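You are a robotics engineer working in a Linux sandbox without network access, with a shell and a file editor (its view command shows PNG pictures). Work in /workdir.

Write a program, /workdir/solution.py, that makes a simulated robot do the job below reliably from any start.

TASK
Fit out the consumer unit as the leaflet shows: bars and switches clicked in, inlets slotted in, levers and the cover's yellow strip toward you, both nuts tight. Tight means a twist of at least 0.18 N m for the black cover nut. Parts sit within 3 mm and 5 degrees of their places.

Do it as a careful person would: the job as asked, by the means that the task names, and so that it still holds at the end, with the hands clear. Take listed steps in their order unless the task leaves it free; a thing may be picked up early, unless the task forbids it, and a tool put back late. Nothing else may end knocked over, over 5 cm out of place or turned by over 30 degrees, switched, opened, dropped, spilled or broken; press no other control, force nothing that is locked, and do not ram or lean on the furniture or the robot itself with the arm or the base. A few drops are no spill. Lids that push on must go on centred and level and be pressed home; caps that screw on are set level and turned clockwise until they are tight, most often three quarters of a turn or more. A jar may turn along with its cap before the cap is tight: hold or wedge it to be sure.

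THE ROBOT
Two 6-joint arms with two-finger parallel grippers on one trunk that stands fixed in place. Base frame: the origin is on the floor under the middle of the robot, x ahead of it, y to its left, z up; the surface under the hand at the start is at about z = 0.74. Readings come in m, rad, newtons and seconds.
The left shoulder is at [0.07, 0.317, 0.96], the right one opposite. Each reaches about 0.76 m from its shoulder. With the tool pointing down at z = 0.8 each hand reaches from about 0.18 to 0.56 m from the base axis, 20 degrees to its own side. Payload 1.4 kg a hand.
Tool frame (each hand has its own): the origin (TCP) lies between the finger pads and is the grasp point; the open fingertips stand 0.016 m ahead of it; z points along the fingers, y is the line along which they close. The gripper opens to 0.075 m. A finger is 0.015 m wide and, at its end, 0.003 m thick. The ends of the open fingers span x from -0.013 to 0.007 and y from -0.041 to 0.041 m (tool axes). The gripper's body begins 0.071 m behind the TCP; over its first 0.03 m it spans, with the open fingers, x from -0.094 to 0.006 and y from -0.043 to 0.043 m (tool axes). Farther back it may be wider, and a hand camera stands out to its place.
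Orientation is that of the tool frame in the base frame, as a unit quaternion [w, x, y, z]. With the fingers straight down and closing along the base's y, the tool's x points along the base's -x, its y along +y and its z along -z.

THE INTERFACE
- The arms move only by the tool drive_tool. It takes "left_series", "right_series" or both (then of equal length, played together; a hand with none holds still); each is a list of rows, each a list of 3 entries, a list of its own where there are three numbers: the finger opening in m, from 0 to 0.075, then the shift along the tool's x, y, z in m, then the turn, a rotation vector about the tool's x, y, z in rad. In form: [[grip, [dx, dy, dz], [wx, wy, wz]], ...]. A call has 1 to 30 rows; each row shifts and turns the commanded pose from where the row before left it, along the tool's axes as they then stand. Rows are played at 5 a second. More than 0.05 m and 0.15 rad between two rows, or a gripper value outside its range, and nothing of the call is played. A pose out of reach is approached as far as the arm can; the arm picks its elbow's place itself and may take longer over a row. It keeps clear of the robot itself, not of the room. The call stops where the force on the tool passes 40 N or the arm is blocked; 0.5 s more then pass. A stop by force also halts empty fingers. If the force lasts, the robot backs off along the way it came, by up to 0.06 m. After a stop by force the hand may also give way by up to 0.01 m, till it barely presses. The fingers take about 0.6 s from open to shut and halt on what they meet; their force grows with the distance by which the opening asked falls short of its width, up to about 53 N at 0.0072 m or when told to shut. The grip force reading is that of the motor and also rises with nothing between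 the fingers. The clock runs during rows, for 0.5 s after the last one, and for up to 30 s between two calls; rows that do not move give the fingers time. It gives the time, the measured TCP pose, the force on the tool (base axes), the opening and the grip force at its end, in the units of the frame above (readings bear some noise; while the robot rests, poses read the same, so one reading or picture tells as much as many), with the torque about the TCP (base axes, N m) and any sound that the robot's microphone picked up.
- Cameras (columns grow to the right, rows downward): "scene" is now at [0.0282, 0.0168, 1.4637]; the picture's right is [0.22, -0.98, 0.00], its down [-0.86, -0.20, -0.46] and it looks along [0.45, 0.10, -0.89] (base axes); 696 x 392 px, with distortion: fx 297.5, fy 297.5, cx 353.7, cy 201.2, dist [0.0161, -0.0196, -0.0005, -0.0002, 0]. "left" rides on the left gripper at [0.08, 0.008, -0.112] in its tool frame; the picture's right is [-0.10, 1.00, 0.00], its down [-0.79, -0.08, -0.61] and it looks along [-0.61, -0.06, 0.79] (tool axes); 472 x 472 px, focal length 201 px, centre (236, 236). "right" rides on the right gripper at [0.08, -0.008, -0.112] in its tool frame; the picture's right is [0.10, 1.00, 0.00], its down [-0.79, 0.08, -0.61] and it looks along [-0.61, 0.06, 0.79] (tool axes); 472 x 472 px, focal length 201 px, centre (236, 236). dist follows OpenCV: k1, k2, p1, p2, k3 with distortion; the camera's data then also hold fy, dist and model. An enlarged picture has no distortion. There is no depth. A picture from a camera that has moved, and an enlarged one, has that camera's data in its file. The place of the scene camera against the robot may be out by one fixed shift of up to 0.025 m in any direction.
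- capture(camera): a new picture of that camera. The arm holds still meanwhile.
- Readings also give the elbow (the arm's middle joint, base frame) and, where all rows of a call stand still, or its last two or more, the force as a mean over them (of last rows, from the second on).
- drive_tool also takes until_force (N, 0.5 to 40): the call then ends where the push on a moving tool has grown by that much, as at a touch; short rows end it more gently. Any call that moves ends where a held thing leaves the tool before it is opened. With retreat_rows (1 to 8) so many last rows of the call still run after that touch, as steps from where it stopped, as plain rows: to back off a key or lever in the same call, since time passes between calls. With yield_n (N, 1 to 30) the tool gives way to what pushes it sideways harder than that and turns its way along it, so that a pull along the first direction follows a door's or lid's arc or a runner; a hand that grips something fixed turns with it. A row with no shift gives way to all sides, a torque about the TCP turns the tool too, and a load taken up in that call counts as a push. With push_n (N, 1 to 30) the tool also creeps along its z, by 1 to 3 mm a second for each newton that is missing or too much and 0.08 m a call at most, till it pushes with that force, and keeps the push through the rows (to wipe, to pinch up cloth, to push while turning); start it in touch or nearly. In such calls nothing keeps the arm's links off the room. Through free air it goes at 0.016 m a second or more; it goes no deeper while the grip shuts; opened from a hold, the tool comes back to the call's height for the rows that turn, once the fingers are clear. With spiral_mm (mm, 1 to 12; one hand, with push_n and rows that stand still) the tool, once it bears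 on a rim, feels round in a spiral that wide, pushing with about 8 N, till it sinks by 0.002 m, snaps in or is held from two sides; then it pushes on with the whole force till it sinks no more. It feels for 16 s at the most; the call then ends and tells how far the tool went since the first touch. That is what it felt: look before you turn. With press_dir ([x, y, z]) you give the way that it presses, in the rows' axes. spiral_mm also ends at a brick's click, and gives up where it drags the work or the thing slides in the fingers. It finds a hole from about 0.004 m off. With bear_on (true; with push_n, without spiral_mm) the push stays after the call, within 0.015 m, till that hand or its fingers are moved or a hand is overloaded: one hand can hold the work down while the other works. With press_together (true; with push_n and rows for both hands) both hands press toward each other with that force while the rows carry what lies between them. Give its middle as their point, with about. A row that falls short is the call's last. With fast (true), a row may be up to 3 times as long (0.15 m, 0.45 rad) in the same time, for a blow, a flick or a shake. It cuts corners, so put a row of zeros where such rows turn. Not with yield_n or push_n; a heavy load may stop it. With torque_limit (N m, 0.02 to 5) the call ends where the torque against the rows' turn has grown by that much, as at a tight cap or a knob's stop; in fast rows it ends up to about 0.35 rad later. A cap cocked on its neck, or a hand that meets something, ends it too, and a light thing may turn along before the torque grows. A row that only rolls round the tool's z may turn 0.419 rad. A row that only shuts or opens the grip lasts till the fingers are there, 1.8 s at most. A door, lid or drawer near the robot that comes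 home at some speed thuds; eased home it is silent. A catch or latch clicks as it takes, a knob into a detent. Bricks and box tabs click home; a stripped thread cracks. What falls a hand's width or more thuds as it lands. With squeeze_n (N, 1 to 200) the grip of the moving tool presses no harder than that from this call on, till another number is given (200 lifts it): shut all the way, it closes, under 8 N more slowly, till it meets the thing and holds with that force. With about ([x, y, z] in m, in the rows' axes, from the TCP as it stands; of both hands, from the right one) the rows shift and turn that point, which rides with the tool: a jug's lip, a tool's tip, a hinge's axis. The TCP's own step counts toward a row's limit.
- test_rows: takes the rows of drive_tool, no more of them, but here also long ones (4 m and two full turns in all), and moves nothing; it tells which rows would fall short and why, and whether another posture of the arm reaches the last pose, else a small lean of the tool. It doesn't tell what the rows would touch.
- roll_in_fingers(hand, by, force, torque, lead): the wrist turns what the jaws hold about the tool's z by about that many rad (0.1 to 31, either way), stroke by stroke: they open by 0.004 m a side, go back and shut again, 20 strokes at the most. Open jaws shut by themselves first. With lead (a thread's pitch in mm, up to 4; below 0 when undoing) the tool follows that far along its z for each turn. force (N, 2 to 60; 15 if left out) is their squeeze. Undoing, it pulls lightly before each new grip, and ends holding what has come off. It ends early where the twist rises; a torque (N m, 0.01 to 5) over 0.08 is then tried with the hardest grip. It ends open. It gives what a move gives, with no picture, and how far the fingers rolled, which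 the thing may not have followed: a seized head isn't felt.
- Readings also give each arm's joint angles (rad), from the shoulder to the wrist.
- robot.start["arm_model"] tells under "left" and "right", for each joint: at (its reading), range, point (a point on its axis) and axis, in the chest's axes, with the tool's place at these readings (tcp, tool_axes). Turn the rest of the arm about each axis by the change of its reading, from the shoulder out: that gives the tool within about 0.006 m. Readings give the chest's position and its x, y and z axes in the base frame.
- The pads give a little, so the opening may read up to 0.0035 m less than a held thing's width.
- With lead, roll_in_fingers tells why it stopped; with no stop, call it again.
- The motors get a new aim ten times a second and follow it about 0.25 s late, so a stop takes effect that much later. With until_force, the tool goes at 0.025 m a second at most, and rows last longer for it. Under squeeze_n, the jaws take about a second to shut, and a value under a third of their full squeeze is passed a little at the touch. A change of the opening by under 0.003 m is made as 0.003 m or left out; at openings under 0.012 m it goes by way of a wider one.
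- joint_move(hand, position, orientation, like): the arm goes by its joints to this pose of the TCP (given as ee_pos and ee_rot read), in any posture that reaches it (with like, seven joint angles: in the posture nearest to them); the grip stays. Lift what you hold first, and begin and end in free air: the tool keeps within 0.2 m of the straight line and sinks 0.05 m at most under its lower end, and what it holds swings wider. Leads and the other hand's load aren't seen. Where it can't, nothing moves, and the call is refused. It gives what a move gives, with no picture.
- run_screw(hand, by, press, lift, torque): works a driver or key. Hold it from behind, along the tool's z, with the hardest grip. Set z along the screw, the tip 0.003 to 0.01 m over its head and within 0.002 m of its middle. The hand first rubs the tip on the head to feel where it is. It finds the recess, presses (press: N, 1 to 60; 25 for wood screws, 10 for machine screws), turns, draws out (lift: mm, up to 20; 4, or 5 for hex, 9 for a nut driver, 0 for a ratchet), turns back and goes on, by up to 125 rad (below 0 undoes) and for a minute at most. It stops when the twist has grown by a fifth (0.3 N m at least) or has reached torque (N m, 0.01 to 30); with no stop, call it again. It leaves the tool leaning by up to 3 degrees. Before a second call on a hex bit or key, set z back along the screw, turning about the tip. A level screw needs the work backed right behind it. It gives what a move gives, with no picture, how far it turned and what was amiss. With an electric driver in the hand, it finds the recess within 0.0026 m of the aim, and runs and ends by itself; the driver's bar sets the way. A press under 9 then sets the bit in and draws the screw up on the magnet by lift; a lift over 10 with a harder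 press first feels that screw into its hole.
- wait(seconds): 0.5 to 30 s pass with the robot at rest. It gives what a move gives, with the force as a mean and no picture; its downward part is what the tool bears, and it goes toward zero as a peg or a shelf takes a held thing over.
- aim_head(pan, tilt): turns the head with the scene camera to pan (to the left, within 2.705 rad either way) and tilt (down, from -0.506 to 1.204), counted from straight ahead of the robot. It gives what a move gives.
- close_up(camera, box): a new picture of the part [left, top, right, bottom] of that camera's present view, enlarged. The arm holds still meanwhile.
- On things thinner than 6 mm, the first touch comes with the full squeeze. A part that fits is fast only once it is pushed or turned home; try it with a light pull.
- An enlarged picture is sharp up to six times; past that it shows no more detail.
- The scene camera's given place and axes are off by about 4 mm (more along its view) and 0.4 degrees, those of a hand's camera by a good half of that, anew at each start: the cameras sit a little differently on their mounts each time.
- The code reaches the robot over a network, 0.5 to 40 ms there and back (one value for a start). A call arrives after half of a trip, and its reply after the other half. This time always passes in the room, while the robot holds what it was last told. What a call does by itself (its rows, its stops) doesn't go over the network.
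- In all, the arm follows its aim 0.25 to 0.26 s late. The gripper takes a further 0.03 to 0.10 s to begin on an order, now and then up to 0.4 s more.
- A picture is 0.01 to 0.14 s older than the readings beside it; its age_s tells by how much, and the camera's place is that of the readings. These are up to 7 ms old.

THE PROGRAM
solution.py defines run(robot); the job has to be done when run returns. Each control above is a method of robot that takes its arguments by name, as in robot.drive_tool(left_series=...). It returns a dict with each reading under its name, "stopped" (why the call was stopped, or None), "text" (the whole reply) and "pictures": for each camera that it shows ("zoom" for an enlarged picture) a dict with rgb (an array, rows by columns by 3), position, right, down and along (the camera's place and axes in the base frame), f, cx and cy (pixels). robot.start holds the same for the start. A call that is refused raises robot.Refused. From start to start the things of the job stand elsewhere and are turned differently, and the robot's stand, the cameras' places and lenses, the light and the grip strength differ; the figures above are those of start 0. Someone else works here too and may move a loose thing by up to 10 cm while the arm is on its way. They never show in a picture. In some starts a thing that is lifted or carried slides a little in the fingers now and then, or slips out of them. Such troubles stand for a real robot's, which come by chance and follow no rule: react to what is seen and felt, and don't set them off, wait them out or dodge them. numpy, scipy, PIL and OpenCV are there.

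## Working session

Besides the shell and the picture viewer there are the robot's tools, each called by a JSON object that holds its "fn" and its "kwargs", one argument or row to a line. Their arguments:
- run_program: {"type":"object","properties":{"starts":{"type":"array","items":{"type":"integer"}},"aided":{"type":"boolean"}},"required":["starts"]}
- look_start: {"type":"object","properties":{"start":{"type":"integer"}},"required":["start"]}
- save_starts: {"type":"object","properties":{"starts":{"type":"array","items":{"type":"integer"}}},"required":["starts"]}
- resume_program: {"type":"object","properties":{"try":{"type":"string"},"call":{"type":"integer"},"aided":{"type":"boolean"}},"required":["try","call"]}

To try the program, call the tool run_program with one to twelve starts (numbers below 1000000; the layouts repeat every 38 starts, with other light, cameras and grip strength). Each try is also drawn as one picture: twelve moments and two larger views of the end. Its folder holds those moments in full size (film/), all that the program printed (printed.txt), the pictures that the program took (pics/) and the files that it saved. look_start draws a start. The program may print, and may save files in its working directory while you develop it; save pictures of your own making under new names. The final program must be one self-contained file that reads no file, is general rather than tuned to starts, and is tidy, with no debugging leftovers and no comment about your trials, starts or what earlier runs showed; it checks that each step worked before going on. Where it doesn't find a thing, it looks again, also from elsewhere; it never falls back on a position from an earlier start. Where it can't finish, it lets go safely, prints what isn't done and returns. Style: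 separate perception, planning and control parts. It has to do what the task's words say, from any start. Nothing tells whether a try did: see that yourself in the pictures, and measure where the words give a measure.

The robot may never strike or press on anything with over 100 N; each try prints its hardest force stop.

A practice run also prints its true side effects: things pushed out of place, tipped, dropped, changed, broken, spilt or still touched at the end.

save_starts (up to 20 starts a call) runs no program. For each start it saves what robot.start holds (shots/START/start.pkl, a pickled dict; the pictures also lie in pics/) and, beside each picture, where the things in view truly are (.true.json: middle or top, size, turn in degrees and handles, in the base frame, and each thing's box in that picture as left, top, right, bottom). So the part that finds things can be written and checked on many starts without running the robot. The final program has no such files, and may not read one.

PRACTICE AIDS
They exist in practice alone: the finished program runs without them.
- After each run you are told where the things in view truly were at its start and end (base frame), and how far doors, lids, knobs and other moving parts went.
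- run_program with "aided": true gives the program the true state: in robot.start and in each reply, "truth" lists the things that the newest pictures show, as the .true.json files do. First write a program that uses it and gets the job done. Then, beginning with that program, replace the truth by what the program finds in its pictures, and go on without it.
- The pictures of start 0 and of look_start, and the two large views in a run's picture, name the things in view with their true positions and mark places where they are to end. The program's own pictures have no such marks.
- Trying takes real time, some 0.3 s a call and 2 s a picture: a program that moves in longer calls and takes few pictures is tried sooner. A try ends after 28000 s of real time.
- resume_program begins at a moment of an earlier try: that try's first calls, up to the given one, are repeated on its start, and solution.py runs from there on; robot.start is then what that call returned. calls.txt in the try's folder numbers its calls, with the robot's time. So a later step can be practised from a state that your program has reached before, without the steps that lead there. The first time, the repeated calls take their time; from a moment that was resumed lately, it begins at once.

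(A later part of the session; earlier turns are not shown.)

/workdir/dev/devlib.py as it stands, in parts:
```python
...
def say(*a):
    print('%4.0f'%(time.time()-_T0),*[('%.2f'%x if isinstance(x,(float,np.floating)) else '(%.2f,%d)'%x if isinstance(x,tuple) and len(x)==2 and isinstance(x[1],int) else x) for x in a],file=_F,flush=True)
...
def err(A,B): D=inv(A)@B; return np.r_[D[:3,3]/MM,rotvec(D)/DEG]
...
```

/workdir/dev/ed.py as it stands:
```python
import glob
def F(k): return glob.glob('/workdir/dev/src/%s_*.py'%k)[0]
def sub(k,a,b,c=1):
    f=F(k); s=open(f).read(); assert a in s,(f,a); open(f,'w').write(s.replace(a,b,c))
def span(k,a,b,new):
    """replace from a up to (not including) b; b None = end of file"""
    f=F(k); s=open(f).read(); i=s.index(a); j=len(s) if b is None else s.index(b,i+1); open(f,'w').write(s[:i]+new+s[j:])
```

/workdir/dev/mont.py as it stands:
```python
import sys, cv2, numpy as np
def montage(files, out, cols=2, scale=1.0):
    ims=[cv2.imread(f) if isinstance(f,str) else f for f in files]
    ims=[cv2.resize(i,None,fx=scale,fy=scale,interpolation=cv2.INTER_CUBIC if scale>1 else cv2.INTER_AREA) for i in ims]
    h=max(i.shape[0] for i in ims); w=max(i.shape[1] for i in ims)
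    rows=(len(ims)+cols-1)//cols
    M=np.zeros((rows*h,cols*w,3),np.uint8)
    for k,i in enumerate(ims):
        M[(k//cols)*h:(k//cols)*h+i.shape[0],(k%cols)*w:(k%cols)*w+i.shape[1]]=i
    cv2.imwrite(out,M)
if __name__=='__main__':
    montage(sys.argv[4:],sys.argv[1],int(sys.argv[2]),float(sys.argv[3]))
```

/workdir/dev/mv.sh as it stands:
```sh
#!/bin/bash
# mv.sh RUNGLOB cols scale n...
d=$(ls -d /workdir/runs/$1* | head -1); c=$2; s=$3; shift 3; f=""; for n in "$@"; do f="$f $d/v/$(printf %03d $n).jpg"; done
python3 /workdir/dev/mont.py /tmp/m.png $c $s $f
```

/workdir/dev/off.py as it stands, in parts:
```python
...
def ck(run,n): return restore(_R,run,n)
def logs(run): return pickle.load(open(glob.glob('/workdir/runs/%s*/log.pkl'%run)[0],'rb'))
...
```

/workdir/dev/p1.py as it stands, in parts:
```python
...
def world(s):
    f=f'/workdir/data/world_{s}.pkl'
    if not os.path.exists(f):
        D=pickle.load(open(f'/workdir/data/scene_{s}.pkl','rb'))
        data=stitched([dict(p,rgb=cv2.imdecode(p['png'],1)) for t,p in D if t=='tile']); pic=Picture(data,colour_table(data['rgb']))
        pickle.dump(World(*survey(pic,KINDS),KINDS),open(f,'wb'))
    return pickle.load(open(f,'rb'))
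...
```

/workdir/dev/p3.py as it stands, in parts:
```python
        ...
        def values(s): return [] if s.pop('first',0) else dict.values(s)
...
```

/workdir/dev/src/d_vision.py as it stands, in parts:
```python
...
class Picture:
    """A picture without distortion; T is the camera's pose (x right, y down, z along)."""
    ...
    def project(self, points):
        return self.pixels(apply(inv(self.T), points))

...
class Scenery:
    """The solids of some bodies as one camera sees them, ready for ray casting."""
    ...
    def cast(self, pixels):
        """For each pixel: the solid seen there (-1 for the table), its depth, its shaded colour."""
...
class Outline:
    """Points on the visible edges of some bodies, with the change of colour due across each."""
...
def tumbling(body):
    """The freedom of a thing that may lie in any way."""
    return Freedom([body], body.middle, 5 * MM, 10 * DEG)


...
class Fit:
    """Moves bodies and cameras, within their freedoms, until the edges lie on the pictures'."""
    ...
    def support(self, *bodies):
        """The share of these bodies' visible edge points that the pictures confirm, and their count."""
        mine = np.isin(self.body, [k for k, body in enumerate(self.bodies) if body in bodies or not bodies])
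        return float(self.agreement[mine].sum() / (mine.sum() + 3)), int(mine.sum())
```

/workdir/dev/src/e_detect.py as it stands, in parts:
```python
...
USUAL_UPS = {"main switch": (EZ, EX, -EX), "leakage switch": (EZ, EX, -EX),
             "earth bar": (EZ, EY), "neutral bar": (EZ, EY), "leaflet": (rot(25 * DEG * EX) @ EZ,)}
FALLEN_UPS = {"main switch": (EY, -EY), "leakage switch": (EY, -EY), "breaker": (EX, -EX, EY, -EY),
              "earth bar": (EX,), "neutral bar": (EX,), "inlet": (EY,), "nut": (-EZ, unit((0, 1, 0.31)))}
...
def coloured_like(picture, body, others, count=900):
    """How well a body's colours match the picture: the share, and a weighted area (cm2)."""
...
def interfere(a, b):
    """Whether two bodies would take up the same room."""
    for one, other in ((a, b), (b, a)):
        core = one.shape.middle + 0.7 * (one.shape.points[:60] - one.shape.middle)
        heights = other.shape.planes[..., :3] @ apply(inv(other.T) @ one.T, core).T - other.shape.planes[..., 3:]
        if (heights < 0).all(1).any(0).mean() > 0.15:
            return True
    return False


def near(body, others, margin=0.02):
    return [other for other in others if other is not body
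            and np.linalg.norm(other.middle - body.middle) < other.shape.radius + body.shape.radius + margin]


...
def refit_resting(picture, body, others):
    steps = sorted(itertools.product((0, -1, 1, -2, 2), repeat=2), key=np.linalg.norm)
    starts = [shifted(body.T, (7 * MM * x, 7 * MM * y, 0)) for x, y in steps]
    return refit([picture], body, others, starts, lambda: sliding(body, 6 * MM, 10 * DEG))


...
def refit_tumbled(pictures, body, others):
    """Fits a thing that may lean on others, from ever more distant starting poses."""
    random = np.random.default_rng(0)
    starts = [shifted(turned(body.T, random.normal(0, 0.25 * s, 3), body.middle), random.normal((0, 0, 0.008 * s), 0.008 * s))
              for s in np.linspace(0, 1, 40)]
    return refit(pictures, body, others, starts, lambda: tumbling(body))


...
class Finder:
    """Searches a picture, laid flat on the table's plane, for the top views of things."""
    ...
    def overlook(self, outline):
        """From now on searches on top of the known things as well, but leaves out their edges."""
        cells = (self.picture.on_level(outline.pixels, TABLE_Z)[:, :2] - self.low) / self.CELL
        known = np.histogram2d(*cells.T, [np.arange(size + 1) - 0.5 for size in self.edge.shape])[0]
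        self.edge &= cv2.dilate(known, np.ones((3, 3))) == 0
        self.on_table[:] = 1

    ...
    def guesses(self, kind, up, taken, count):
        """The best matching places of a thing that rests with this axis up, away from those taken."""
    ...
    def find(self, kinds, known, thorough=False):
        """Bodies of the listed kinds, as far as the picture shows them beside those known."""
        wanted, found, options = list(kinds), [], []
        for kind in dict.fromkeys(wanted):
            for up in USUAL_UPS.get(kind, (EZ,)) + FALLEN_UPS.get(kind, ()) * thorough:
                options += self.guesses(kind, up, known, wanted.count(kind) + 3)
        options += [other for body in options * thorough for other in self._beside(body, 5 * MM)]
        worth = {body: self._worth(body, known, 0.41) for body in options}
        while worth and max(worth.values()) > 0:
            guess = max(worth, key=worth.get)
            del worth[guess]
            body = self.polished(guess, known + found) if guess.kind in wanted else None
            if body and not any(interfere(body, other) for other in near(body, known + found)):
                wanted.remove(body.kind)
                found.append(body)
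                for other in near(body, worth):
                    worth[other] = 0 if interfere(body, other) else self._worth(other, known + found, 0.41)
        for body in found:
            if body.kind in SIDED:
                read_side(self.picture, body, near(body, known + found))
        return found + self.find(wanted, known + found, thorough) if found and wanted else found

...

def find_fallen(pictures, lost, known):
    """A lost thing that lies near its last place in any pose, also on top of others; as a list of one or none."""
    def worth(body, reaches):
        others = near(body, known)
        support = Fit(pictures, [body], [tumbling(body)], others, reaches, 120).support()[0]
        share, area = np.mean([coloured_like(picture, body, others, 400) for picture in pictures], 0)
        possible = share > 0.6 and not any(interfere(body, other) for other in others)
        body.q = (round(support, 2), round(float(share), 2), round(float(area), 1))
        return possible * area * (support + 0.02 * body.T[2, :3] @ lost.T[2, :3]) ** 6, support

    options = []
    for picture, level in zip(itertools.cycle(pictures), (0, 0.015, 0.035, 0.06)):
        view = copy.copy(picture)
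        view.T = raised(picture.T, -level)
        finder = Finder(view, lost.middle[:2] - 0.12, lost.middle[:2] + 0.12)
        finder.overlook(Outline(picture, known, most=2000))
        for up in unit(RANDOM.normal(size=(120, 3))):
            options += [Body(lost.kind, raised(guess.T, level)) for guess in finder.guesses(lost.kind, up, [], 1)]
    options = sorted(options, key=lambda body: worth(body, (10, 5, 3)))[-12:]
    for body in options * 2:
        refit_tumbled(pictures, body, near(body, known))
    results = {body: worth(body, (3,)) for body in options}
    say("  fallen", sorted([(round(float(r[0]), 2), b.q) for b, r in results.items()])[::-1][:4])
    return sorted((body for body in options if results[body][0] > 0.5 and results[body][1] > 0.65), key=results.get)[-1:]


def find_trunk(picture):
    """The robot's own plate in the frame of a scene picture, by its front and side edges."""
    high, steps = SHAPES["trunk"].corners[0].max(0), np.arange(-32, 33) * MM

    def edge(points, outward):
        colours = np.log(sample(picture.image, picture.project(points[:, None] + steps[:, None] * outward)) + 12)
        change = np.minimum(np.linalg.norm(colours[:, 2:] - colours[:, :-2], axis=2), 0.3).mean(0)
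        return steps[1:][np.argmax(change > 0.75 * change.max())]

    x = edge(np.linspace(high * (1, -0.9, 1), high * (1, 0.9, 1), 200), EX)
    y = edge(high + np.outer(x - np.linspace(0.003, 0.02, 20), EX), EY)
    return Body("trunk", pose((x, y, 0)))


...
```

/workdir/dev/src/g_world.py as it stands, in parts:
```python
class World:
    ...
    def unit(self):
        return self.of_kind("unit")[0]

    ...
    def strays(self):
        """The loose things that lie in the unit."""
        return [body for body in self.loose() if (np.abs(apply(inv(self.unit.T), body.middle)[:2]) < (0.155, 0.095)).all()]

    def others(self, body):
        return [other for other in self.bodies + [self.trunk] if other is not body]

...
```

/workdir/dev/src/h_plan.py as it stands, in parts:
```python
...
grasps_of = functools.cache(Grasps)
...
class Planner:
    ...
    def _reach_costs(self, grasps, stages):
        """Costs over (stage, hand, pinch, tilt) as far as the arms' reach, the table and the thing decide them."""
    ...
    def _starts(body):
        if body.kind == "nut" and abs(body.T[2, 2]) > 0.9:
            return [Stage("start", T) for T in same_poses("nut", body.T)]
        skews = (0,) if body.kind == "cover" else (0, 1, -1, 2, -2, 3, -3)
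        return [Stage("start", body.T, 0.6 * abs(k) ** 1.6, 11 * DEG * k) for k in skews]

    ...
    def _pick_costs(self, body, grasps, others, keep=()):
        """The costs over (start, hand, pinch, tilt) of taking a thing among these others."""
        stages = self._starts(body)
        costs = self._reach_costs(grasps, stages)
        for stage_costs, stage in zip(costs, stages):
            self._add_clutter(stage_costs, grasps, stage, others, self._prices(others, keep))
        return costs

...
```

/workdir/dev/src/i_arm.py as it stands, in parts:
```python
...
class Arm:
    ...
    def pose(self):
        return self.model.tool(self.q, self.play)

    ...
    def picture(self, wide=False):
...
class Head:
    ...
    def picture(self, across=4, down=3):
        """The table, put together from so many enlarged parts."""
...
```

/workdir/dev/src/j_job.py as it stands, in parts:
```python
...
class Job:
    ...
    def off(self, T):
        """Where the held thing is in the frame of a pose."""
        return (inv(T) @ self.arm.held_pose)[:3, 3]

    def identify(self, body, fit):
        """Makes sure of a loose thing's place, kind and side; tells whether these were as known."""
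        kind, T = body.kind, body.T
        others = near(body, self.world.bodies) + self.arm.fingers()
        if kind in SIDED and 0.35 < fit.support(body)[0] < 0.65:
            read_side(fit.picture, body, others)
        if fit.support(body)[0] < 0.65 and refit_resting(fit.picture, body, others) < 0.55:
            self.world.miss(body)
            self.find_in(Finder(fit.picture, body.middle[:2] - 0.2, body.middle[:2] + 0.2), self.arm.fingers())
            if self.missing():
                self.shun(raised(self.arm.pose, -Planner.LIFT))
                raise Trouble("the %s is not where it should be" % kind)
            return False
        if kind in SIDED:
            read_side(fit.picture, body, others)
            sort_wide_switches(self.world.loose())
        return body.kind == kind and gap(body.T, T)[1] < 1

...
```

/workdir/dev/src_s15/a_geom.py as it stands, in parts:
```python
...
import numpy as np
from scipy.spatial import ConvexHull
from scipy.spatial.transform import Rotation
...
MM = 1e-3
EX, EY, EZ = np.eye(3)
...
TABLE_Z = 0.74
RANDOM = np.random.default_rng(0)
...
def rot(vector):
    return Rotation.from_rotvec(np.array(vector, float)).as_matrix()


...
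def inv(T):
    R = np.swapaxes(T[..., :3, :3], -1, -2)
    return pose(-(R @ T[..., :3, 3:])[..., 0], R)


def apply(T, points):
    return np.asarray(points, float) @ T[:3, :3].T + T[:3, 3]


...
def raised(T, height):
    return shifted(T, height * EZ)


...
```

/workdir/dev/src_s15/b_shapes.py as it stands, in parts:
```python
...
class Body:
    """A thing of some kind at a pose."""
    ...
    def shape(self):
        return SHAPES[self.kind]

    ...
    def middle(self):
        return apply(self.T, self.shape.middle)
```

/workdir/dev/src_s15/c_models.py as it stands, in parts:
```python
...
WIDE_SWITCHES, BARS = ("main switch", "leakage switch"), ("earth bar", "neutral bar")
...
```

```bash
cd /workdir/runs; for s in 201 202 204 205; do echo == $s; grep "DROP\|fallen\|found \[(\|TROUBLE\| call \|wood\|review" 058_start$s/log.txt | sed 's/array//g' | cut -c1-190 | tail -14; done
```

```text
== 201
 525 inlet (part 5) call 326 inlet [266.6 -67.6 758.0] right 1.48 final tilt 25 14.80 skew 0 lean 0
 550 inlet (part 6) call 346 inlet [ 337.8 -231.0  758.0] right 1.84 final tilt 20 44.00 skew 0 lean 0
 580 inlet (part 7) call 369 inlet [625.5  12.4 758.0] left 2.84 set down tilt 45 44.00 skew 0 lean 0
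 606 inlet (part 7) call 390 inlet [295.1 -76.5 758.0] right 1.16 final tilt 15 14.80 skew 0 lean 0
 625 DROP inlet (part 7) [24.9  5.6  0.0]
 627 TROUBLE released for practice
 732   fallen [(4.42, (0.8, 0.99, 16.4)), (4.4, (0.8, 0.99, 16.4)), (4.39, (0.8, 0.99, 16.4)), (3.92, (0.79, 0.99, 16.3))]
 732   found fallen [('inlet', ([ 507.2, -265.5,  750.8]), ([0.0, 1.0, 0.1]), (0.8, 0.99, 16.4))] ['#143', '#144']
 734 TROUBLE no inlet is within reach
 755 TROUBLE no inlet is within reach
 762 TROUBLE no inlet is within reach
 762 Traceback (most recent call last):
Traceback (most recent call last):
== 202
  70 earth bar (part 1) call 54 earth bar [369.3 362.8 746.5] left 3.83 set down tilt 0 60.00 skew 0 lean 0
  89 earth bar (part 1) call 72 earth bar [399.8 434.8 746.5] left 2.76 set down tilt 35 60.00 skew 0 lean 0
 114 earth bar (part 1) call 90 earth bar [402.3 436.7 753.0] left 1.27 final tilt 5 13.00 skew 0 lean 0
 128 DROP earth bar (part 1) [0.0 0.0 0.0]
 129 TROUBLE released for practice
 256   fallen [(9.18, (0.83, 0.9, 30.5)), (4.6, (0.74, 0.86, 27.9)), (4.34, (0.74, 0.86, 27.9)), (4.3, (0.74, 0.86, 27.8))]
 257   found fallen [('earth bar', ([459.6,  48.9, 752.2]), ([-0.2, -0.7, -0.7]), (0.83, 0.9, 30.5))] ['#50', '#51']
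 257 TROUBLE no earth bar is within reach
 277 TROUBLE no earth bar is within reach
 282 TROUBLE no earth bar is within reach
 282 Traceback (most recent call last):
Traceback (most recent call last):
== 204
 323 TROUBLE released for practice
 405   fallen [(0.0, (0.85, 0.38, 2.1)), (0.0, (0.8, 0.52, 3.7)), (0.0, (0.8, 0.43, 2.8)), (0.0, (0.8, 0.43, 2.8))]
 405   found fallen [] ['#82', '#83']
 450   fallen [(0.0, (0.89, 0.26, 0.3)), (0.0, (0.89, 0.25, 0.2)), (0.0, (0.87, 0.32, 1.0)), (0.0, (0.86, 0.37, 0.9))]
 450   found fallen [] ['#86', '#87']
 450 TROUBLE no neutral bar is within reach
 548   fallen [(-0.0, (0.8, 0.2, -0.8)), (-0.0, (0.76, 0.23, -0.3)), (-0.0, (0.76, 0.17, -2.8)), (-0.0, (0.74, 0.19, -0.8))]
 548   found fallen [] ['#107', '#108']
 601   fallen [(-0.0, (0.68, 0.16, -3.5)), (0.0, (0.65, 0.46, 4.7)), (0.0, (0.63, 0.45, 4.1)), (0.0, (0.62, 0.46, 4.6))]
 601   found fallen [] ['#111', '#112']
 601 TROUBLE no neutral bar is within reach
 615 Traceback (most recent call last):
Traceback (most recent call last):
== 205
 176 neutral bar (part 2) call 133 neutral bar [346.0 149.6 753.0] left 1.67 final tilt 25 13.00 skew 0 lean 0
 193 DROP neutral bar (part 2) [ 20.8 -21.9   0.0]
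 194 TROUBLE released for practice
 243   found [('neutral bar', ([611.0, 315.0, 770.0]), ([1.0, 0.0, 0.0]), (0.72, 48, 0.78))] #46
 246 neutral bar (part 2) call 181 neutral bar [611.0 315.0 770.0] left 3.73 set down tilt 30 13.00 skew 0 lean 0
 251   wood neutral bar 0.78 320.40
 251 TROUBLE the neutral bar is no longer where it was
 296   found [('neutral bar', ([617.0, 291.4, 770.0]), ([1.0, 0.0, 0.0]), (0.67, 43, 0.8))] #60
 298 neutral bar (part 2) call 220 neutral bar [617.0 291.4 770.0] left 2.75 set down tilt 50 13.00 skew 0 lean 0
 303   wood neutral bar 0.61 450.40
 303 TROUBLE the neutral bar is not where it should be
 308 Traceback (most recent call last):
Traceback (most recent call last):
```

```bash
cd /workdir/runs; grep -v "bend\|CK" 058_start203/log.txt | sed 's/array//g' | cut -c1-150 | tail -62 | head -52
```

```text
 182   hold [ 0.4  0.9 -0.5 -0.7 -1.1 -0.3] 23.00 w 0.39
 187   look #35 r (0.84,1125)  corr [-0.3  0.3  0.6] 0.3 held (0.71,135)
 188   wood nut 0.26 443.75
 190   down [ 0.6 -0.4  1.1 -0.4 -0.2  0.2] w 0.41
 192   look #36 r (0.85,1055)  corr [0.2 0.2 0.0] 0.1
 192   rests (0.71,152)
 193 earth bar (part 1) call 162 earth bar [ 488.7 -299.5  746.5] right 2.79 set down tilt 50 60.00 skew 0 lean 0
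 197   look #37 r (0.85,625)  corr [ 0.1 -0.4  0.3] 0.2
 199   look #38 r (0.70,197)  corr [ 0.0 -0.2 -0.2] 0.1
 199   at [ 2.6 -1.0 -0.7  0.3  0.7  0.1]
 204   refit 0.56 0.53 False [ 0.1  0.2  0.2  0.5  0.1 -0.1]
 204   look #39 r (0.84,592)  corr [-0.1 -0.5  0.3] 0.1 held (0.56,134)
 204   hold [-0.1 -0.2 -0.3 -0.1 -1.1  0.0] 58.90 w 0.43
 210   look #40 r (0.86,449)  corr [0.2 0.3 0.5] 0.0 held (0.74,142)
 211   wood nut 0.27 443.75
 213   down [-0.4  0.8  3.1 -0.0  0.2  0.1] w 0.44
 215   look #41 r (0.89,416)  corr [0.1 0.3 0.0] 0.1
 215   rests (0.86,146)
 226 earth bar (part 1) call 180 earth bar [ 248.3 -615.9  753.0] right 1.16 final tilt 0 13.00 skew 0 lean 0
 232   look #42 r (0.92,237)  corr [ 0.1  0.1 -0.1] 0.1
 233   wood nut 0.28 443.75
 233   wood earth bar 0.33 443.75
 234   look #43 r (0.88,166)  corr [ 0.0 -0.0 -0.0] 0.0
 234   at [ 0.4 -0.1 -0.3 -0.1 -0.1  0.1]
 238   look #44 r (0.92,201)  corr [0.1 0.2 0.0] 0.0 held (0.86,120)
 238   hold [-0.5 -0.0  0.2 -0.4  0.5  0.0] 12.20 w 0.50
 244   refit 0.50 0.78 False [ -0.4  -0.4 -12.7  -0.1   2.6   0.4]
 244   look #45 r (0.78,948)  corr [-0.1  0.1 -0.7] 0.1 held (0.50,133)
 244 DROP earth bar (part 1) [17.5 21.7  0.0]
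 245 TROUBLE released for practice
 251 Traceback (most recent call last):
  File "solution.py", line 2709, in do
    if self.advance(step):
       ~~~~~~~~~~~~^^^^^^
  File "solution.py", line 2694, in advance
    self.fetch(step)
    ~~~~~~~~~~^^^^^^
  File "solution.py", line 2685, in fetch
    self.mount(step, move)
    ~~~~~~~~~~^^^^^^^^^^^^
  File "solution.py", line 2809, in mount
    raise Trouble('released for practice')
<run_path>.Trouble: released for practice

During handling of the above exception, another exception occurred:

Traceback (most recent call last):
  File "solution.py", line 2813, in run
    try: _run(Spy(robot))
         ~~~~^^^^^^^^^^^^
  File "solution.py", line 2734, in run
    job.do(step)
```

```bash
cd /workdir/runs; grep -v "bend\|CK\|wood" 058_start203/log.txt | sed 's/array//g' | cut -c1-150 | sed -n '/earth bar (part 1)/,/look #35/p' | head -50; python3 ../dev/mont.py /tmp/m.png 3 0.55 058_start201/v/143.jpg 058_start202/v/050.jpg 058_start202/v/051.jpg 058_start204/v/082.jpg 058_start204/v/083.jpg 058_start205/v/046.jpg
```

```text
  80 earth bar (part 1) call 52 earth bar [257.8 -75.1 746.5] left 3.79 set down tilt 45 60.00 skew 11 lean 0
  85   look #16 l (0.84,679)  corr [-0.0  2.1 -0.4] 0.3
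  88   look #17 l (0.58,593)  corr [1.1 0.1 0.1] 0.5
  88   at [ 0.1 -0.2 -0.5  0.0 -0.5 -0.6]
  88   opening 0.00
  89 TROUBLE the fingers did not close on the earth bar
 100   review earth bar 0.00 168
 101   found [('earth bar', ([ 227.4, -138.6,  746.5]), ([0.0, 1.0, 0.0]), (0.64, 95, 0.72))] #18
 105 earth bar (part 1) call 76 inlet [ 272.4 -172.6  758.0] right 1.13 set down tilt 5 14.80 skew 0 lean 0
 111   look #19 r (0.81,576)  corr [-0.5  1.0  0.7] 0.1
 113   look #20 r (0.82,453)  corr [0.1 0.3 0.2] 0.0
 113   at [ 0.3 -0.3 -0.3  0.2  0.2  0.5]
 117   look #21 r (0.80,579)  corr [0.6 0.1 0.6] 0.2 held (0.71,96)
 117   hold [-0.3 -0.0 -0.1 -0.4 -1.0 -0.8] 13.10 w 0.20
 120   look #22 r (0.82,791)  corr [-0.1 -0.7 -0.6] 0.1 held (0.78,102)
 123   down [-0.2 -1.5 -0.4 -0.1  0.0  0.1] w 0.20
 125   look #23 r (0.84,812)  corr [ 0.4 -0.8  0.4] 0.2
 125   rests (0.89,124)
 128 earth bar (part 1) call 94 earth bar [ 227.4 -138.6  746.5] right 4.57 set down tilt 20 60.00 skew 11 lean 0
 132   look #24 r (0.83,384)  corr [0.5 1.5 0.0] 0.1
 134   look #25 r (0.76,318)  corr [ 0.3 -0.0  0.5] 0.0
 134   at [  4.1  -0.1 -10.5  -0.1   0.2  -0.0]
 136   look #26 r (0.75,315)  corr [-0.6 -0.3  0.1] 0.1
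 136   at [ 4.0 -0.1 -9.8 -0.1  0.4 -0.0]
 137 TROUBLE the fingers did not get round the earth bar
 146   found [] #27
 148 earth bar (part 1) call 117 earth bar [ 227.0 -138.6  746.5] left 4.74 set down tilt 25 60.00 skew 11 lean 0
 153   look #28 l (0.83,364)  corr [-0.8  0.4 -0.6] 0.2
 156   look #29 l (0.81,313)  corr [ 0.4  0.2 -0.5] 0.0
 156   at [ 4.2 -1.0 -9.8 -0.2  0.9  0.7]
 158   look #30 l (0.74,308)  corr [ 0.6  0.3 -0.3] 0.1
 158   at [ 3.6 -1.1 -8.8 -0.2  1.0  0.5]
 159 TROUBLE the fingers did not get round the earth bar
 169   found [] #31
 172 earth bar (part 1) call 143 earth bar [ 223.1 -143.5  746.5] right 5.12 set down tilt 20 26.00 skew 11 lean 0
 177   look #32 r (0.84,402)  corr [ 0.4 -0.1  0.2] 0.1
 179   look #33 r (0.74,158)  corr [-0.1 -0.1 -0.0] 0.0
 179   at [ 0.3 -1.0  0.4 -0.1  0.0  0.3]
 182   look #34 r (0.84,390)  corr [ 0.3 -0.1  0.2] 0.0 held (0.72,135)
 182   hold [ 0.4  0.9 -0.5 -0.7 -1.1 -0.3] 23.00 w 0.39
 187   look #35 r (0.84,1125)  corr [-0.3  0.3  0.6] 0.3 held (0.71,135)
 193 earth bar (part 1) call 162 earth bar [ 488.7 -299.5  746.5] right 2.79 set down tilt 50 60.00 skew 0 lean 0
 197   look #37 r (0.85,625)  corr [ 0.1 -0.4  0.3] 0.2
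 199   look #38 r (0.70,197)  corr [ 0.0 -0.2 -0.2] 0.1
 199   at [ 2.6 -1.0 -0.7  0.3  0.7  0.1]
 204   refit 0.56 0.53 False [ 0.1  0.2  0.2  0.5  0.1 -0.1]
 204   look #39 r (0.84,592)  corr [-0.1 -0.5  0.3] 0.1 held (0.56,134)
 204   hold [-0.1 -0.2 -0.3 -0.1 -1.1  0.0] 58.90 w 0.43
 210   look #40 r (0.86,449)  corr [0.2 0.3 0.5] 0.0 held (0.74,142)
 213   down [-0.4  0.8  3.1 -0.0  0.2  0.1] w 0.44
```

View /tmp/m.png

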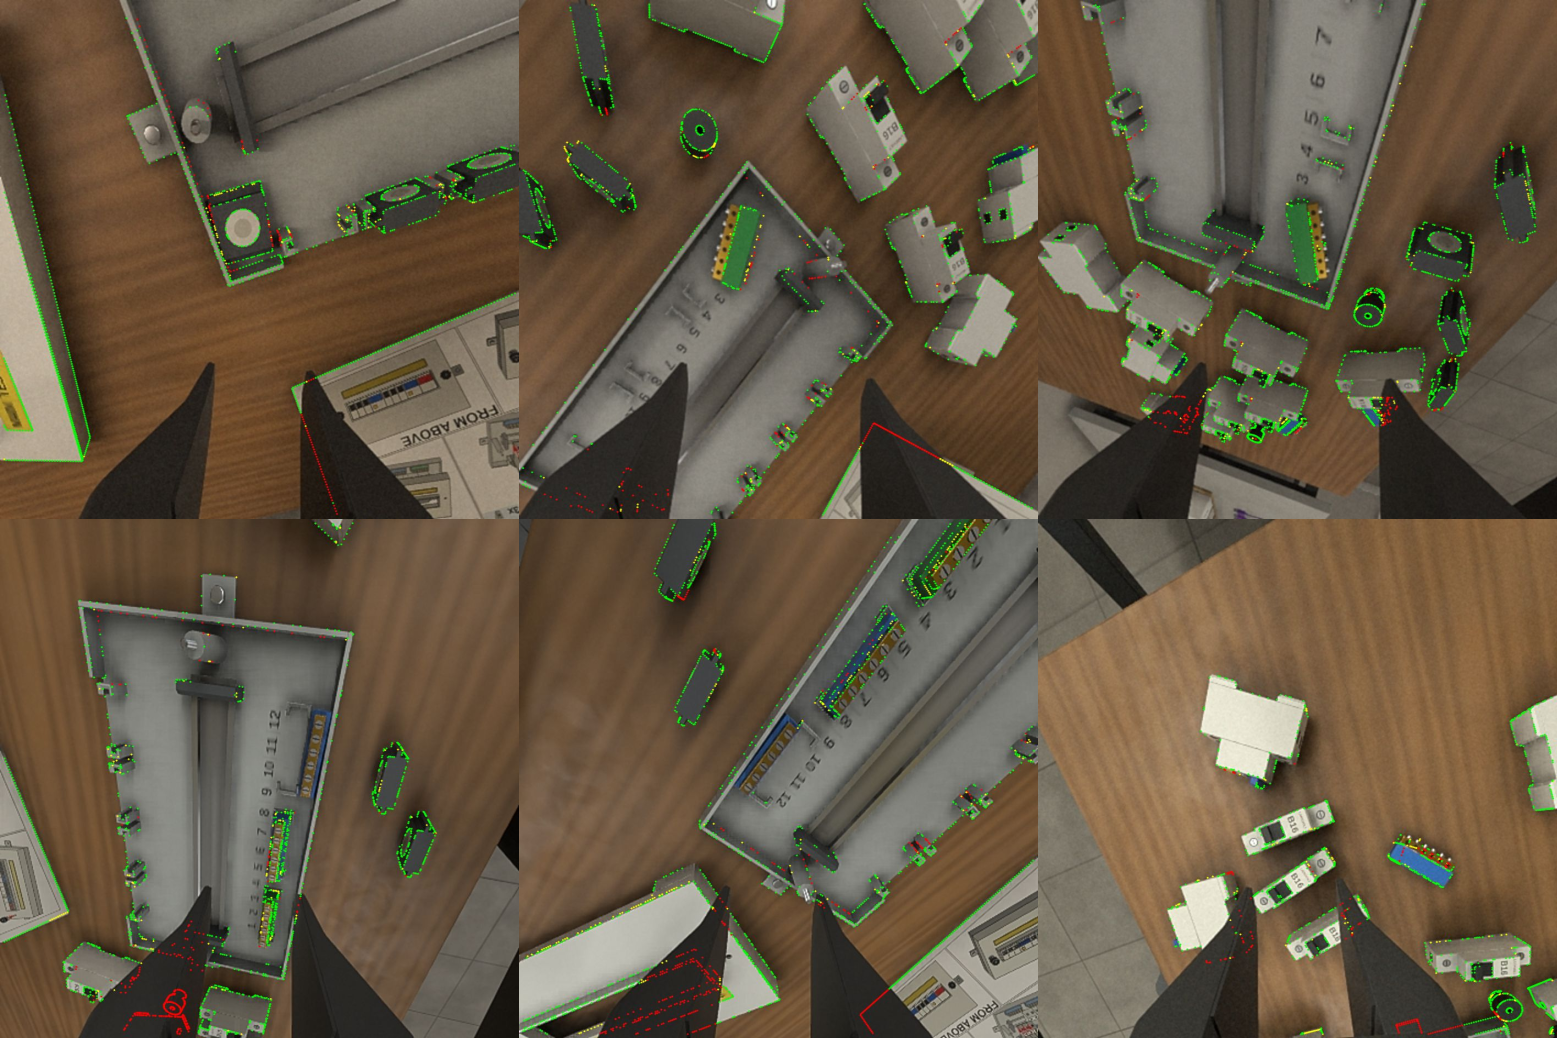

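```bash
cd /workdir/dev; ./mv.sh 058_start203 3 0.55 16 17 24 25 28 32
```

```text
(no output)
```

View /tmp/m.png

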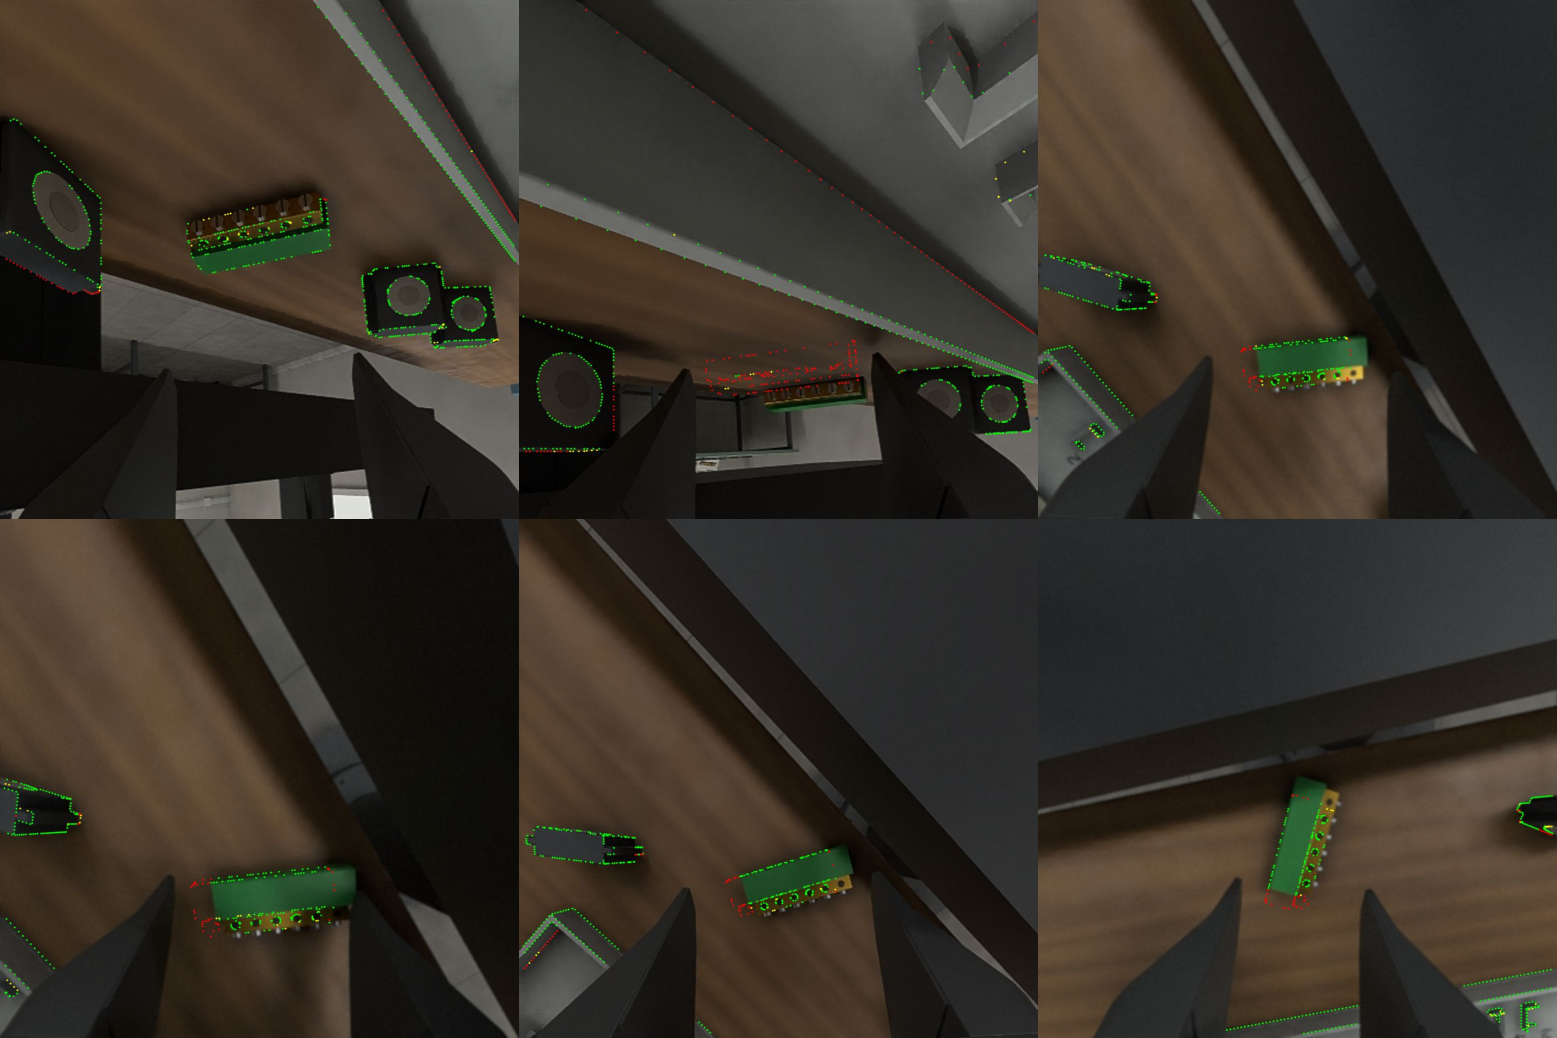

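```bash
cd /workdir/dev; cat > _e.py <<'EOF'
from ed import *
sub('j','''        if fit.support(body)[0] < 0.65 and refit_resting(fit.picture, body, others) < 0.55:''','''        sure = 0.8 if kind in BARS else 0.65  # a bar also fits quite well one hole further on
        if fit.support(body)[0] < sure and refit_resting(fit.picture, body, others) < 0.55:''')
sub('e','''def near(body, others''','''def is_new(picture, body, others):
    """Whether a body takes up room of its own, and is not another one of its kind seen twice."""
    twins = [other for other in others if other.kind == body.kind]
    pixels = picture.project(apply(body.T, body.shape.core))
    doubled = twins and (Scenery(picture, twins).cast(pixels)[0] >= 0).mean() > 0.75
    return not doubled and not any(interfere(body, other) for other in others)


def near(body, others''')
sub('e','''        core = one.shape.middle + 0.7 * (one.shape.points[:60] - one.shape.middle)
        heights = other.shape.planes[..., :3] @ apply(inv(other.T) @ one.T, core).T''','''        heights = other.shape.planes[..., :3] @ apply(inv(other.T) @ one.T, one.shape.core).T''')
sub('e','if body and not any(interfere(body, other) for other in near(body, known + found)):','if body and is_new(self.picture, body, near(body, known + found)):')
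sub('e','possible = share > 0.6 and not any(interfere(body, other) for other in others)','possible = share > 0.6 and is_new(pictures[0], body, others)')
EOF
python3 _e.py; sed -n 56,86p src/b_shapes.py; ls ../runs/058_start20[245]/ck
```

```text
class Shape:
    """Solids packed into arrays, with points sampled along their edges."""
    PLANES, CORNERS = 16, 28

    def __init__(self, solids, spacing=1.5 * MM):
        self.colour = np.array([s.colour for s in solids], float)
        self.sharp = np.array([s.sharp for s in solids])
        self.corners = np.array([np.resize(s.rings * MM, (self.CORNERS, 3)) for s in solids])
        planes, edges, smooth = zip(*(s.faces_and_edges() for s in solids))
        self.planes = np.array([np.resize(p, (self.PLANES, 4)) for p in planes])
        owner = np.repeat(np.arange(len(solids)), [len(e) for e in edges])
        self.edges = np.concatenate(edges)
        lengths = np.linalg.norm(self.edges[:, 1] - self.edges[:, 0], axis=1)
        counts = np.round(lengths / spacing + 0.2).astype(int) * self.sharp[owner]
        order = np.random.default_rng(0).permutation(counts.sum())
        self.edge = np.repeat(np.arange(len(counts)), counts)[order]
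        self.fraction = np.concatenate([(np.arange(n) + 0.5) / n for n in counts])[order]
        ends = self.edges[self.edge]
        self.points = ends[:, 0] + self.fraction[:, None] * (ends[:, 1] - ends[:, 0])
        self.directions = unit(ends[:, 1] - ends[:, 0])
        self.normals = ends[:, 2:]
        self.smooth = np.concatenate(smooth)[self.edge]
        self.owner = owner[self.edge]
        self.low, self.high = self.corners.min((0, 1)), self.corners.max((0, 1))
        self.middle = (self.low + self.high) / 2
        self.radius = np.linalg.norm(self.high - self.low) / 2
        low, high = self.corners.min(1), self.corners.max(1)
        within = ((low[:, None] > low - 0.3 * MM) & (high[:, None] < high + 0.3 * MM)).all(2)
        self.blocks = np.stack([low, high])[:, within.sum(1) == 1]

    def distance(self, points, far):
../runs/058_start202/ck:
103.pkl
151.pkl
165.pkl
177.pkl
54.pkl
72.pkl
90.pkl

../runs/058_start204/ck:
109.pkl
128.pkl
141.pkl
151.pkl
175.pkl
194.pkl
212.pkl
228.pkl
278.pkl
328.pkl
51.pkl
69.pkl
83.pkl
92.pkl

../runs/058_start205/ck:
110.pkl
133.pkl
147.pkl
181.pkl
220.pkl
48.pkl
65.pkl
78.pkl
91.pkl
```

```bash
cd /workdir/dev; cat > _e.py <<'EOF'
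from ed import *
sub('b','''        self.radius = np.linalg.norm(self.high - self.low) / 2
''','''        self.core = self.middle + 0.7 * (self.points[:60] - self.middle)
        self.radius = np.linalg.norm(self.high - self.low) / 2
''')
EOF
python3 _e.py; cat > an39.py <<'EOF'
exec(open('/workdir/dev/off.py').read())
job,step=ck('058_start202',151)
b=job.world.strays()[0]; W=job.world; pl=job.planner
print(err(W.unit.T@step.place,b.T), apply(inv(W.unit.T@step.place),b.middle)/MM, b.T[2,:3].round(2).tolist(), (apply(b.T,b.shape.corners)[...,2].min()-TABLE_Z)/MM)
g=grasps_of(b.kind)
c0=pl._reach_costs(g,pl._starts(b)); c=pl._pick_costs(b,g,W.others(b))
print(c0.min((0,1,3))); print(c.min((0,1,3)))
def fallen_cases(run):
    for l in logs(run):
        if l[0]=='fallen':
            ps=[Picture(dict(d,cx=d['cx']+.5,cy=d['cy']+.5),t,T) for d,t,T in l[1]]
            yield ps,Body(*l[2]),[Body(*x) for x in l[3]]
for ps,lost,known in fallen_cases('058_start204'):
    u=[k for k in known if k.kind=='unit'][0]
    b=Body('neutral bar',u.T@pose(np.array([80,-84,3.5])*MM)); o=near(b,known)
    s=refit_tumbled(ps,b,o)
    print(s,err(u.T,b.T),[coloured_like(p,b,o,400) for p in ps],interfere(b,u))
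EOF
python3 an39.py
```

```text
[ -21.4    2.1   18.2 -137.6  -23.8   24.7] [-26.6   9.2   8.7] [-0.2, -0.65, -0.73] -3.8195540495041813
[inf inf inf inf 0.8 0.9 inf inf inf inf inf inf 2.8 inf inf inf inf inf inf inf inf inf inf inf inf inf inf inf inf inf]
[inf inf inf inf inf inf inf inf inf inf inf inf inf inf inf inf inf inf inf inf inf inf inf inf inf inf inf inf inf inf]
0.8287479047739705 [ 80.9 -82.7   5.3   3.3  -0.5  -1.1] [(np.float64(0.15058823529411766), -1.6309248388256876), (np.float64(0.6459016393442624), 6.794455321879953)] False
0.8540517125879199 [ 81.5 -83.2   3.6   0.3  -1.8  -1.7] [(np.float64(0.49056603773584906), 3.9506285096988565), (np.float64(0.08671874999999997), -2.4060115649921903)] False
0.760176621295871 [ 80.7 -85.2   5.0  -3.4  -0.8  -2.3] [(np.float64(0.20172413793103447), -0.635055782600128), (np.float64(0.1722222222222222), -1.2098828603634415)] False
0.6045425587800337 [ 80.7 -83.3   1.3   1.6   0.0  -1.1] [(np.float64(0.6202898550724639), 7.197400697760353), (np.float64(0.27910447761194035), 0.6665340960305113)] False
```

```bash
cd /workdir/dev; cat > an40.py <<'EOF'
exec(open('/workdir/dev/off.py').read())
def fallen_cases(run):
    for l in logs(run):
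        if l[0]=='fallen':
            ps=[Picture(dict(d,cx=d['cx']+.5,cy=d['cy']+.5),t,T) for d,t,T in l[1]]
            yield ps,Body(*l[2]),[Body(*x) for x in l[3]]
def crop(p,b,known):
    u,v=p.project(b.middle); r=45; s=5
    im=cv2.warpAffine(np.ascontiguousarray(p.rgb[:,:,::-1]),np.array([[s,0,s*(r-u)],[0,s,s*(r-v)]]),(2*r*s,)*2,flags=cv2.INTER_CUBIC)
    for x,y in Outline(p,[b],near(b,known)).pixels: cv2.circle(im,(int(s*(x-u+r)),int(s*(y-v+r))),1,(255,0,255),-1)
    return im
if __name__=='__main__':
  ims=[]
  for ps,lost,known in fallen_cases('058_start202'):
    job,step=ck('058_start202',151); f=job.world.strays()[0]
    u=[k for k in known if k.kind=='unit'][0]
    print([p.T[:3,3]/MM for p in ps])
    b=Body('earth bar',u.T@pose(np.array([-80,-53,15.5])*MM,rot(np.pi/2*EX))); o=near(b,known)
    s=refit_tumbled(ps,b,o)
    for x in (b,f):
        print(Fit(ps,[x],[tumbling(x)],o,(3,)).support(),err(u.T,x.T),[coloured_like(p,x,o,400) for p in ps])
        ims.append(np.hstack([crop(p,x,known) for p in ps]))
  cv2.imwrite('/tmp/m.png',np.vstack(ims))
EOF
python3 an40.py
```

```text
[array([ 414.5,  -21.3, 1066.5]), array([ 374.0, -118.2, 1011.4])]
(0.5830061897135437, 356) [-99.8 -49.8  15.7  93.3  27.5   9.5] [(np.float64(0.7577639751552795), 22.552275140226946), (np.float64(0.7184782608695651), 22.295905960652107)]
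(0.7979174201895421, 148) [-101.5  -64.0   21.2 -136.3  -23.7   24.0] [(np.float64(0.8965346534653466), 32.27954711380328), (np.float64(0.8865217391304349), 28.3782422568563)]
```

View /tmp/m.png

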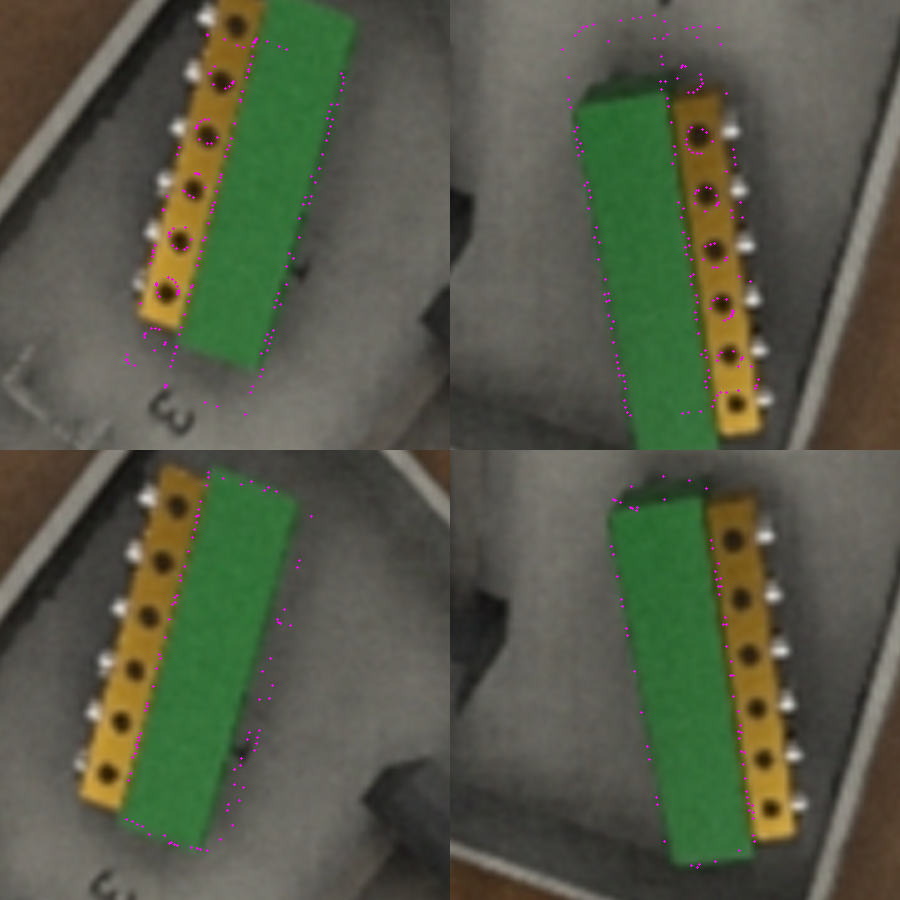

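```bash
cd /workdir/dev; sed -n 1,27p src/a_geom.py; cat > _e.py <<'EOF'
from ed import *
span('e','def find_fallen','def find_trunk','''def find_fallen(pictures, lost, known):
    """A lost thing that lies near its last place in any pose, also on top of others; as a list of one or none."""
    kind, outlines = lost.kind, {picture: Outline(picture, known, most=2000) for picture in pictures}
    known_edges = [KDTree(outline.pixels) for outline in outlines.values()]

    def worth(body, reaches):
        """How many edge points a body explains that no known one does, weighted by its support; and that support."""
        others = near(body, known)
        fit = Fit(pictures, [body], [tumbling(body)], others, reaches, 150)
        fresh = np.concatenate([edges.query(own.pixels)[0] > 2.5 for edges, own in zip(known_edges, fit.outlines)])
        share = max(coloured_like(picture, body, others, 400)[0] for picture in pictures)
        support = fit.support()[0] * (share > 0.45 and is_new(pictures[0], body, others))
        body.q = (round(support, 2), round(float(share), 2), int(fit.agreement[fresh].sum()), len(fresh))
        return fit.agreement[fresh].sum() * share * support ** 6 * (1 + 0.1 * body.T[2, :3] @ lost.T[2, :3]), support

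    options = []
    for picture, level in zip(pictures * 2, (0, 0.012, 0.035, 0.06)):
        view = copy.copy(picture)
        view.T = raised(picture.T, -level)
        finder = Finder(view, lost.middle[:2] - 0.12, lost.middle[:2] + 0.12)
        finder.overlook(outlines[picture])
        for up in (*USUAL_UPS.get(kind, (EZ,)), *FALLEN_UPS.get(kind, ()), *unit(RANDOM.normal(size=(100, 3)))):
            options += [Body(kind, raised(guess.T, level)) for guess in finder.guesses(kind, up, [], 1 if up.all() else 5)]
    options = sorted(options, key=lambda body: worth(body, (10, 5, 3)))[-12:]
    for body in options * 2:
        refit_tumbled(pictures, body, near(body, known))
    results = {body: worth(body, (3,)) for body in options}
    say("  fallen", sorted([(round(float(r[0]), 2), b.q) for b, r in results.items()])[::-1][:3])
    return sorted((body for body in options if results[body][0] > 8 and results[body][1] > 0.68), key=results.get)[-1:]


''')
sub('a','import ConvexHull','import ConvexHull, KDTree')
EOF
python3 _e.py; cat > an41.py <<'EOF'
__name__='x'
exec(open('/workdir/dev/an40.py').read())
ims=[]
for run in sys.argv[2:]:
  for ps,lost,known in fallen_cases(run):
    t=time.time()
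    if sys.argv[1]!='-': lost.kind=sys.argv[1]
    f=find_fallen(ps,lost,known)
    print(run,lost.kind,[(b.middle/MM,b.T[2,:3]) for b in f],'%.0f s'%(time.time()-t),flush=True)
EOF
(python3 an41.py - 058_start200 058_start201 > /tmp/o1.txt 2>&1 &) ; python3 an41.py - 058_start202 058_start204; sleep 20; cat /tmp/o1.txt
```

```text
"""Fits out a consumer unit with two arms: bars, inlets, switches, cover and nuts.

The file has five parts: geometry, models of the things, perception, planning, control.
Poses are 4 x 4 matrices; lengths are in metres unless a model table says millimetres.
"""
import collections
import contextlib
import copy
import functools
import itertools

import cv2
import numpy as np
from scipy.spatial import ConvexHull
from scipy.spatial.transform import Rotation

# ======================================================================================
# Geometry and arm kinematics
# ======================================================================================

DEG = np.pi / 180
MM = 1e-3
EX, EY, EZ = np.eye(3)
HANDS = ("left", "right")
TABLE_Z = 0.74
RANDOM = np.random.default_rng(0)

  40   fallen [(23.47, (0.75, 0.86, 154, 228)), (23.07, (0.75, 0.85, 154, 228)), (23.07, (0.75, 0.85, 154, 228))]
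058_start202 earth bar [(array([451.2,  46.4, 754.8]), array([ 0.2, -1.0, -0.2]))] 40 s
  63   fallen [(22.38, (0.83, 0.74, 82, 115)), (20.47, (0.81, 0.73, 87, 124)), (19.75, (0.81, 0.7, 89, 127))]
058_start204 neutral bar [(array([ 361.3, -133.4,  757.0]), array([ 0.0, -0.0,  1.0]))] 23 s
  91   fallen [(25.51, (0.84, 0.53, 122, 144)), (23.02, (0.86, 0.5, 103, 117)), (22.49, (0.83, 0.61, 101, 119))]
058_start204 neutral bar [(array([ 361.7, -133.6,  756.8]), array([0.1, 0.0, 1.0]))] 28 s
 127   fallen [(0.53, (0.51, 0.49, 55, 131)), (0.43, (0.52, 0.52, 41, 154)), (0.37, (0.5, 0.57, 42, 99))]
058_start204 neutral bar [] 37 s
 163   fallen [(5.55, (0.66, 0.58, 102, 167)), (5.41, (0.66, 0.58, 104, 168)), (4.71, (0.65, 0.59, 98, 165))]
058_start204 neutral bar [] 36 s
  23   fallen [(51.96, (0.84, 0.88, 165, 234)), (50.1, (0.84, 0.89, 162, 229)), (50.03, (0.84, 0.89, 162, 229))]
058_start200 earth bar [(array([404.9,  -9.3, 755.8]), array([-0.2, -1.0,  0.0]))] 23 s
  85   fallen [(74.31, (0.88, 0.97, 153, 172)), (74.26, (0.88, 0.97, 153, 172)), (69.12, (0.87, 0.97, 151, 171))]
058_start200 inlet [(array([ 508.9, -130.8,  761.3]), array([0.0, 0.0, 1.0]))] 62 s
 125   fallen [(33.01, (0.87, 0.96, 70, 92)), (33.0, (0.87, 0.96, 70, 92)), (33.0, (0.87, 0.96, 70, 92))]
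058_start200 main switch [(array([463.0,   3.2, 784.9]), array([-0.0,  0.1,  1.0]))] 40 s
 176   fallen [(39.1, (0.9, 0.83, 78, 103)), (39.1, (0.9, 0.83, 78, 103)), (1.4, (0.61, 0.89, 32, 56))]
058_start200 breaker [(array([488.8, -99.4, 784.2]), array([-0.0, -0.1,  1.0]))] 51 s
```

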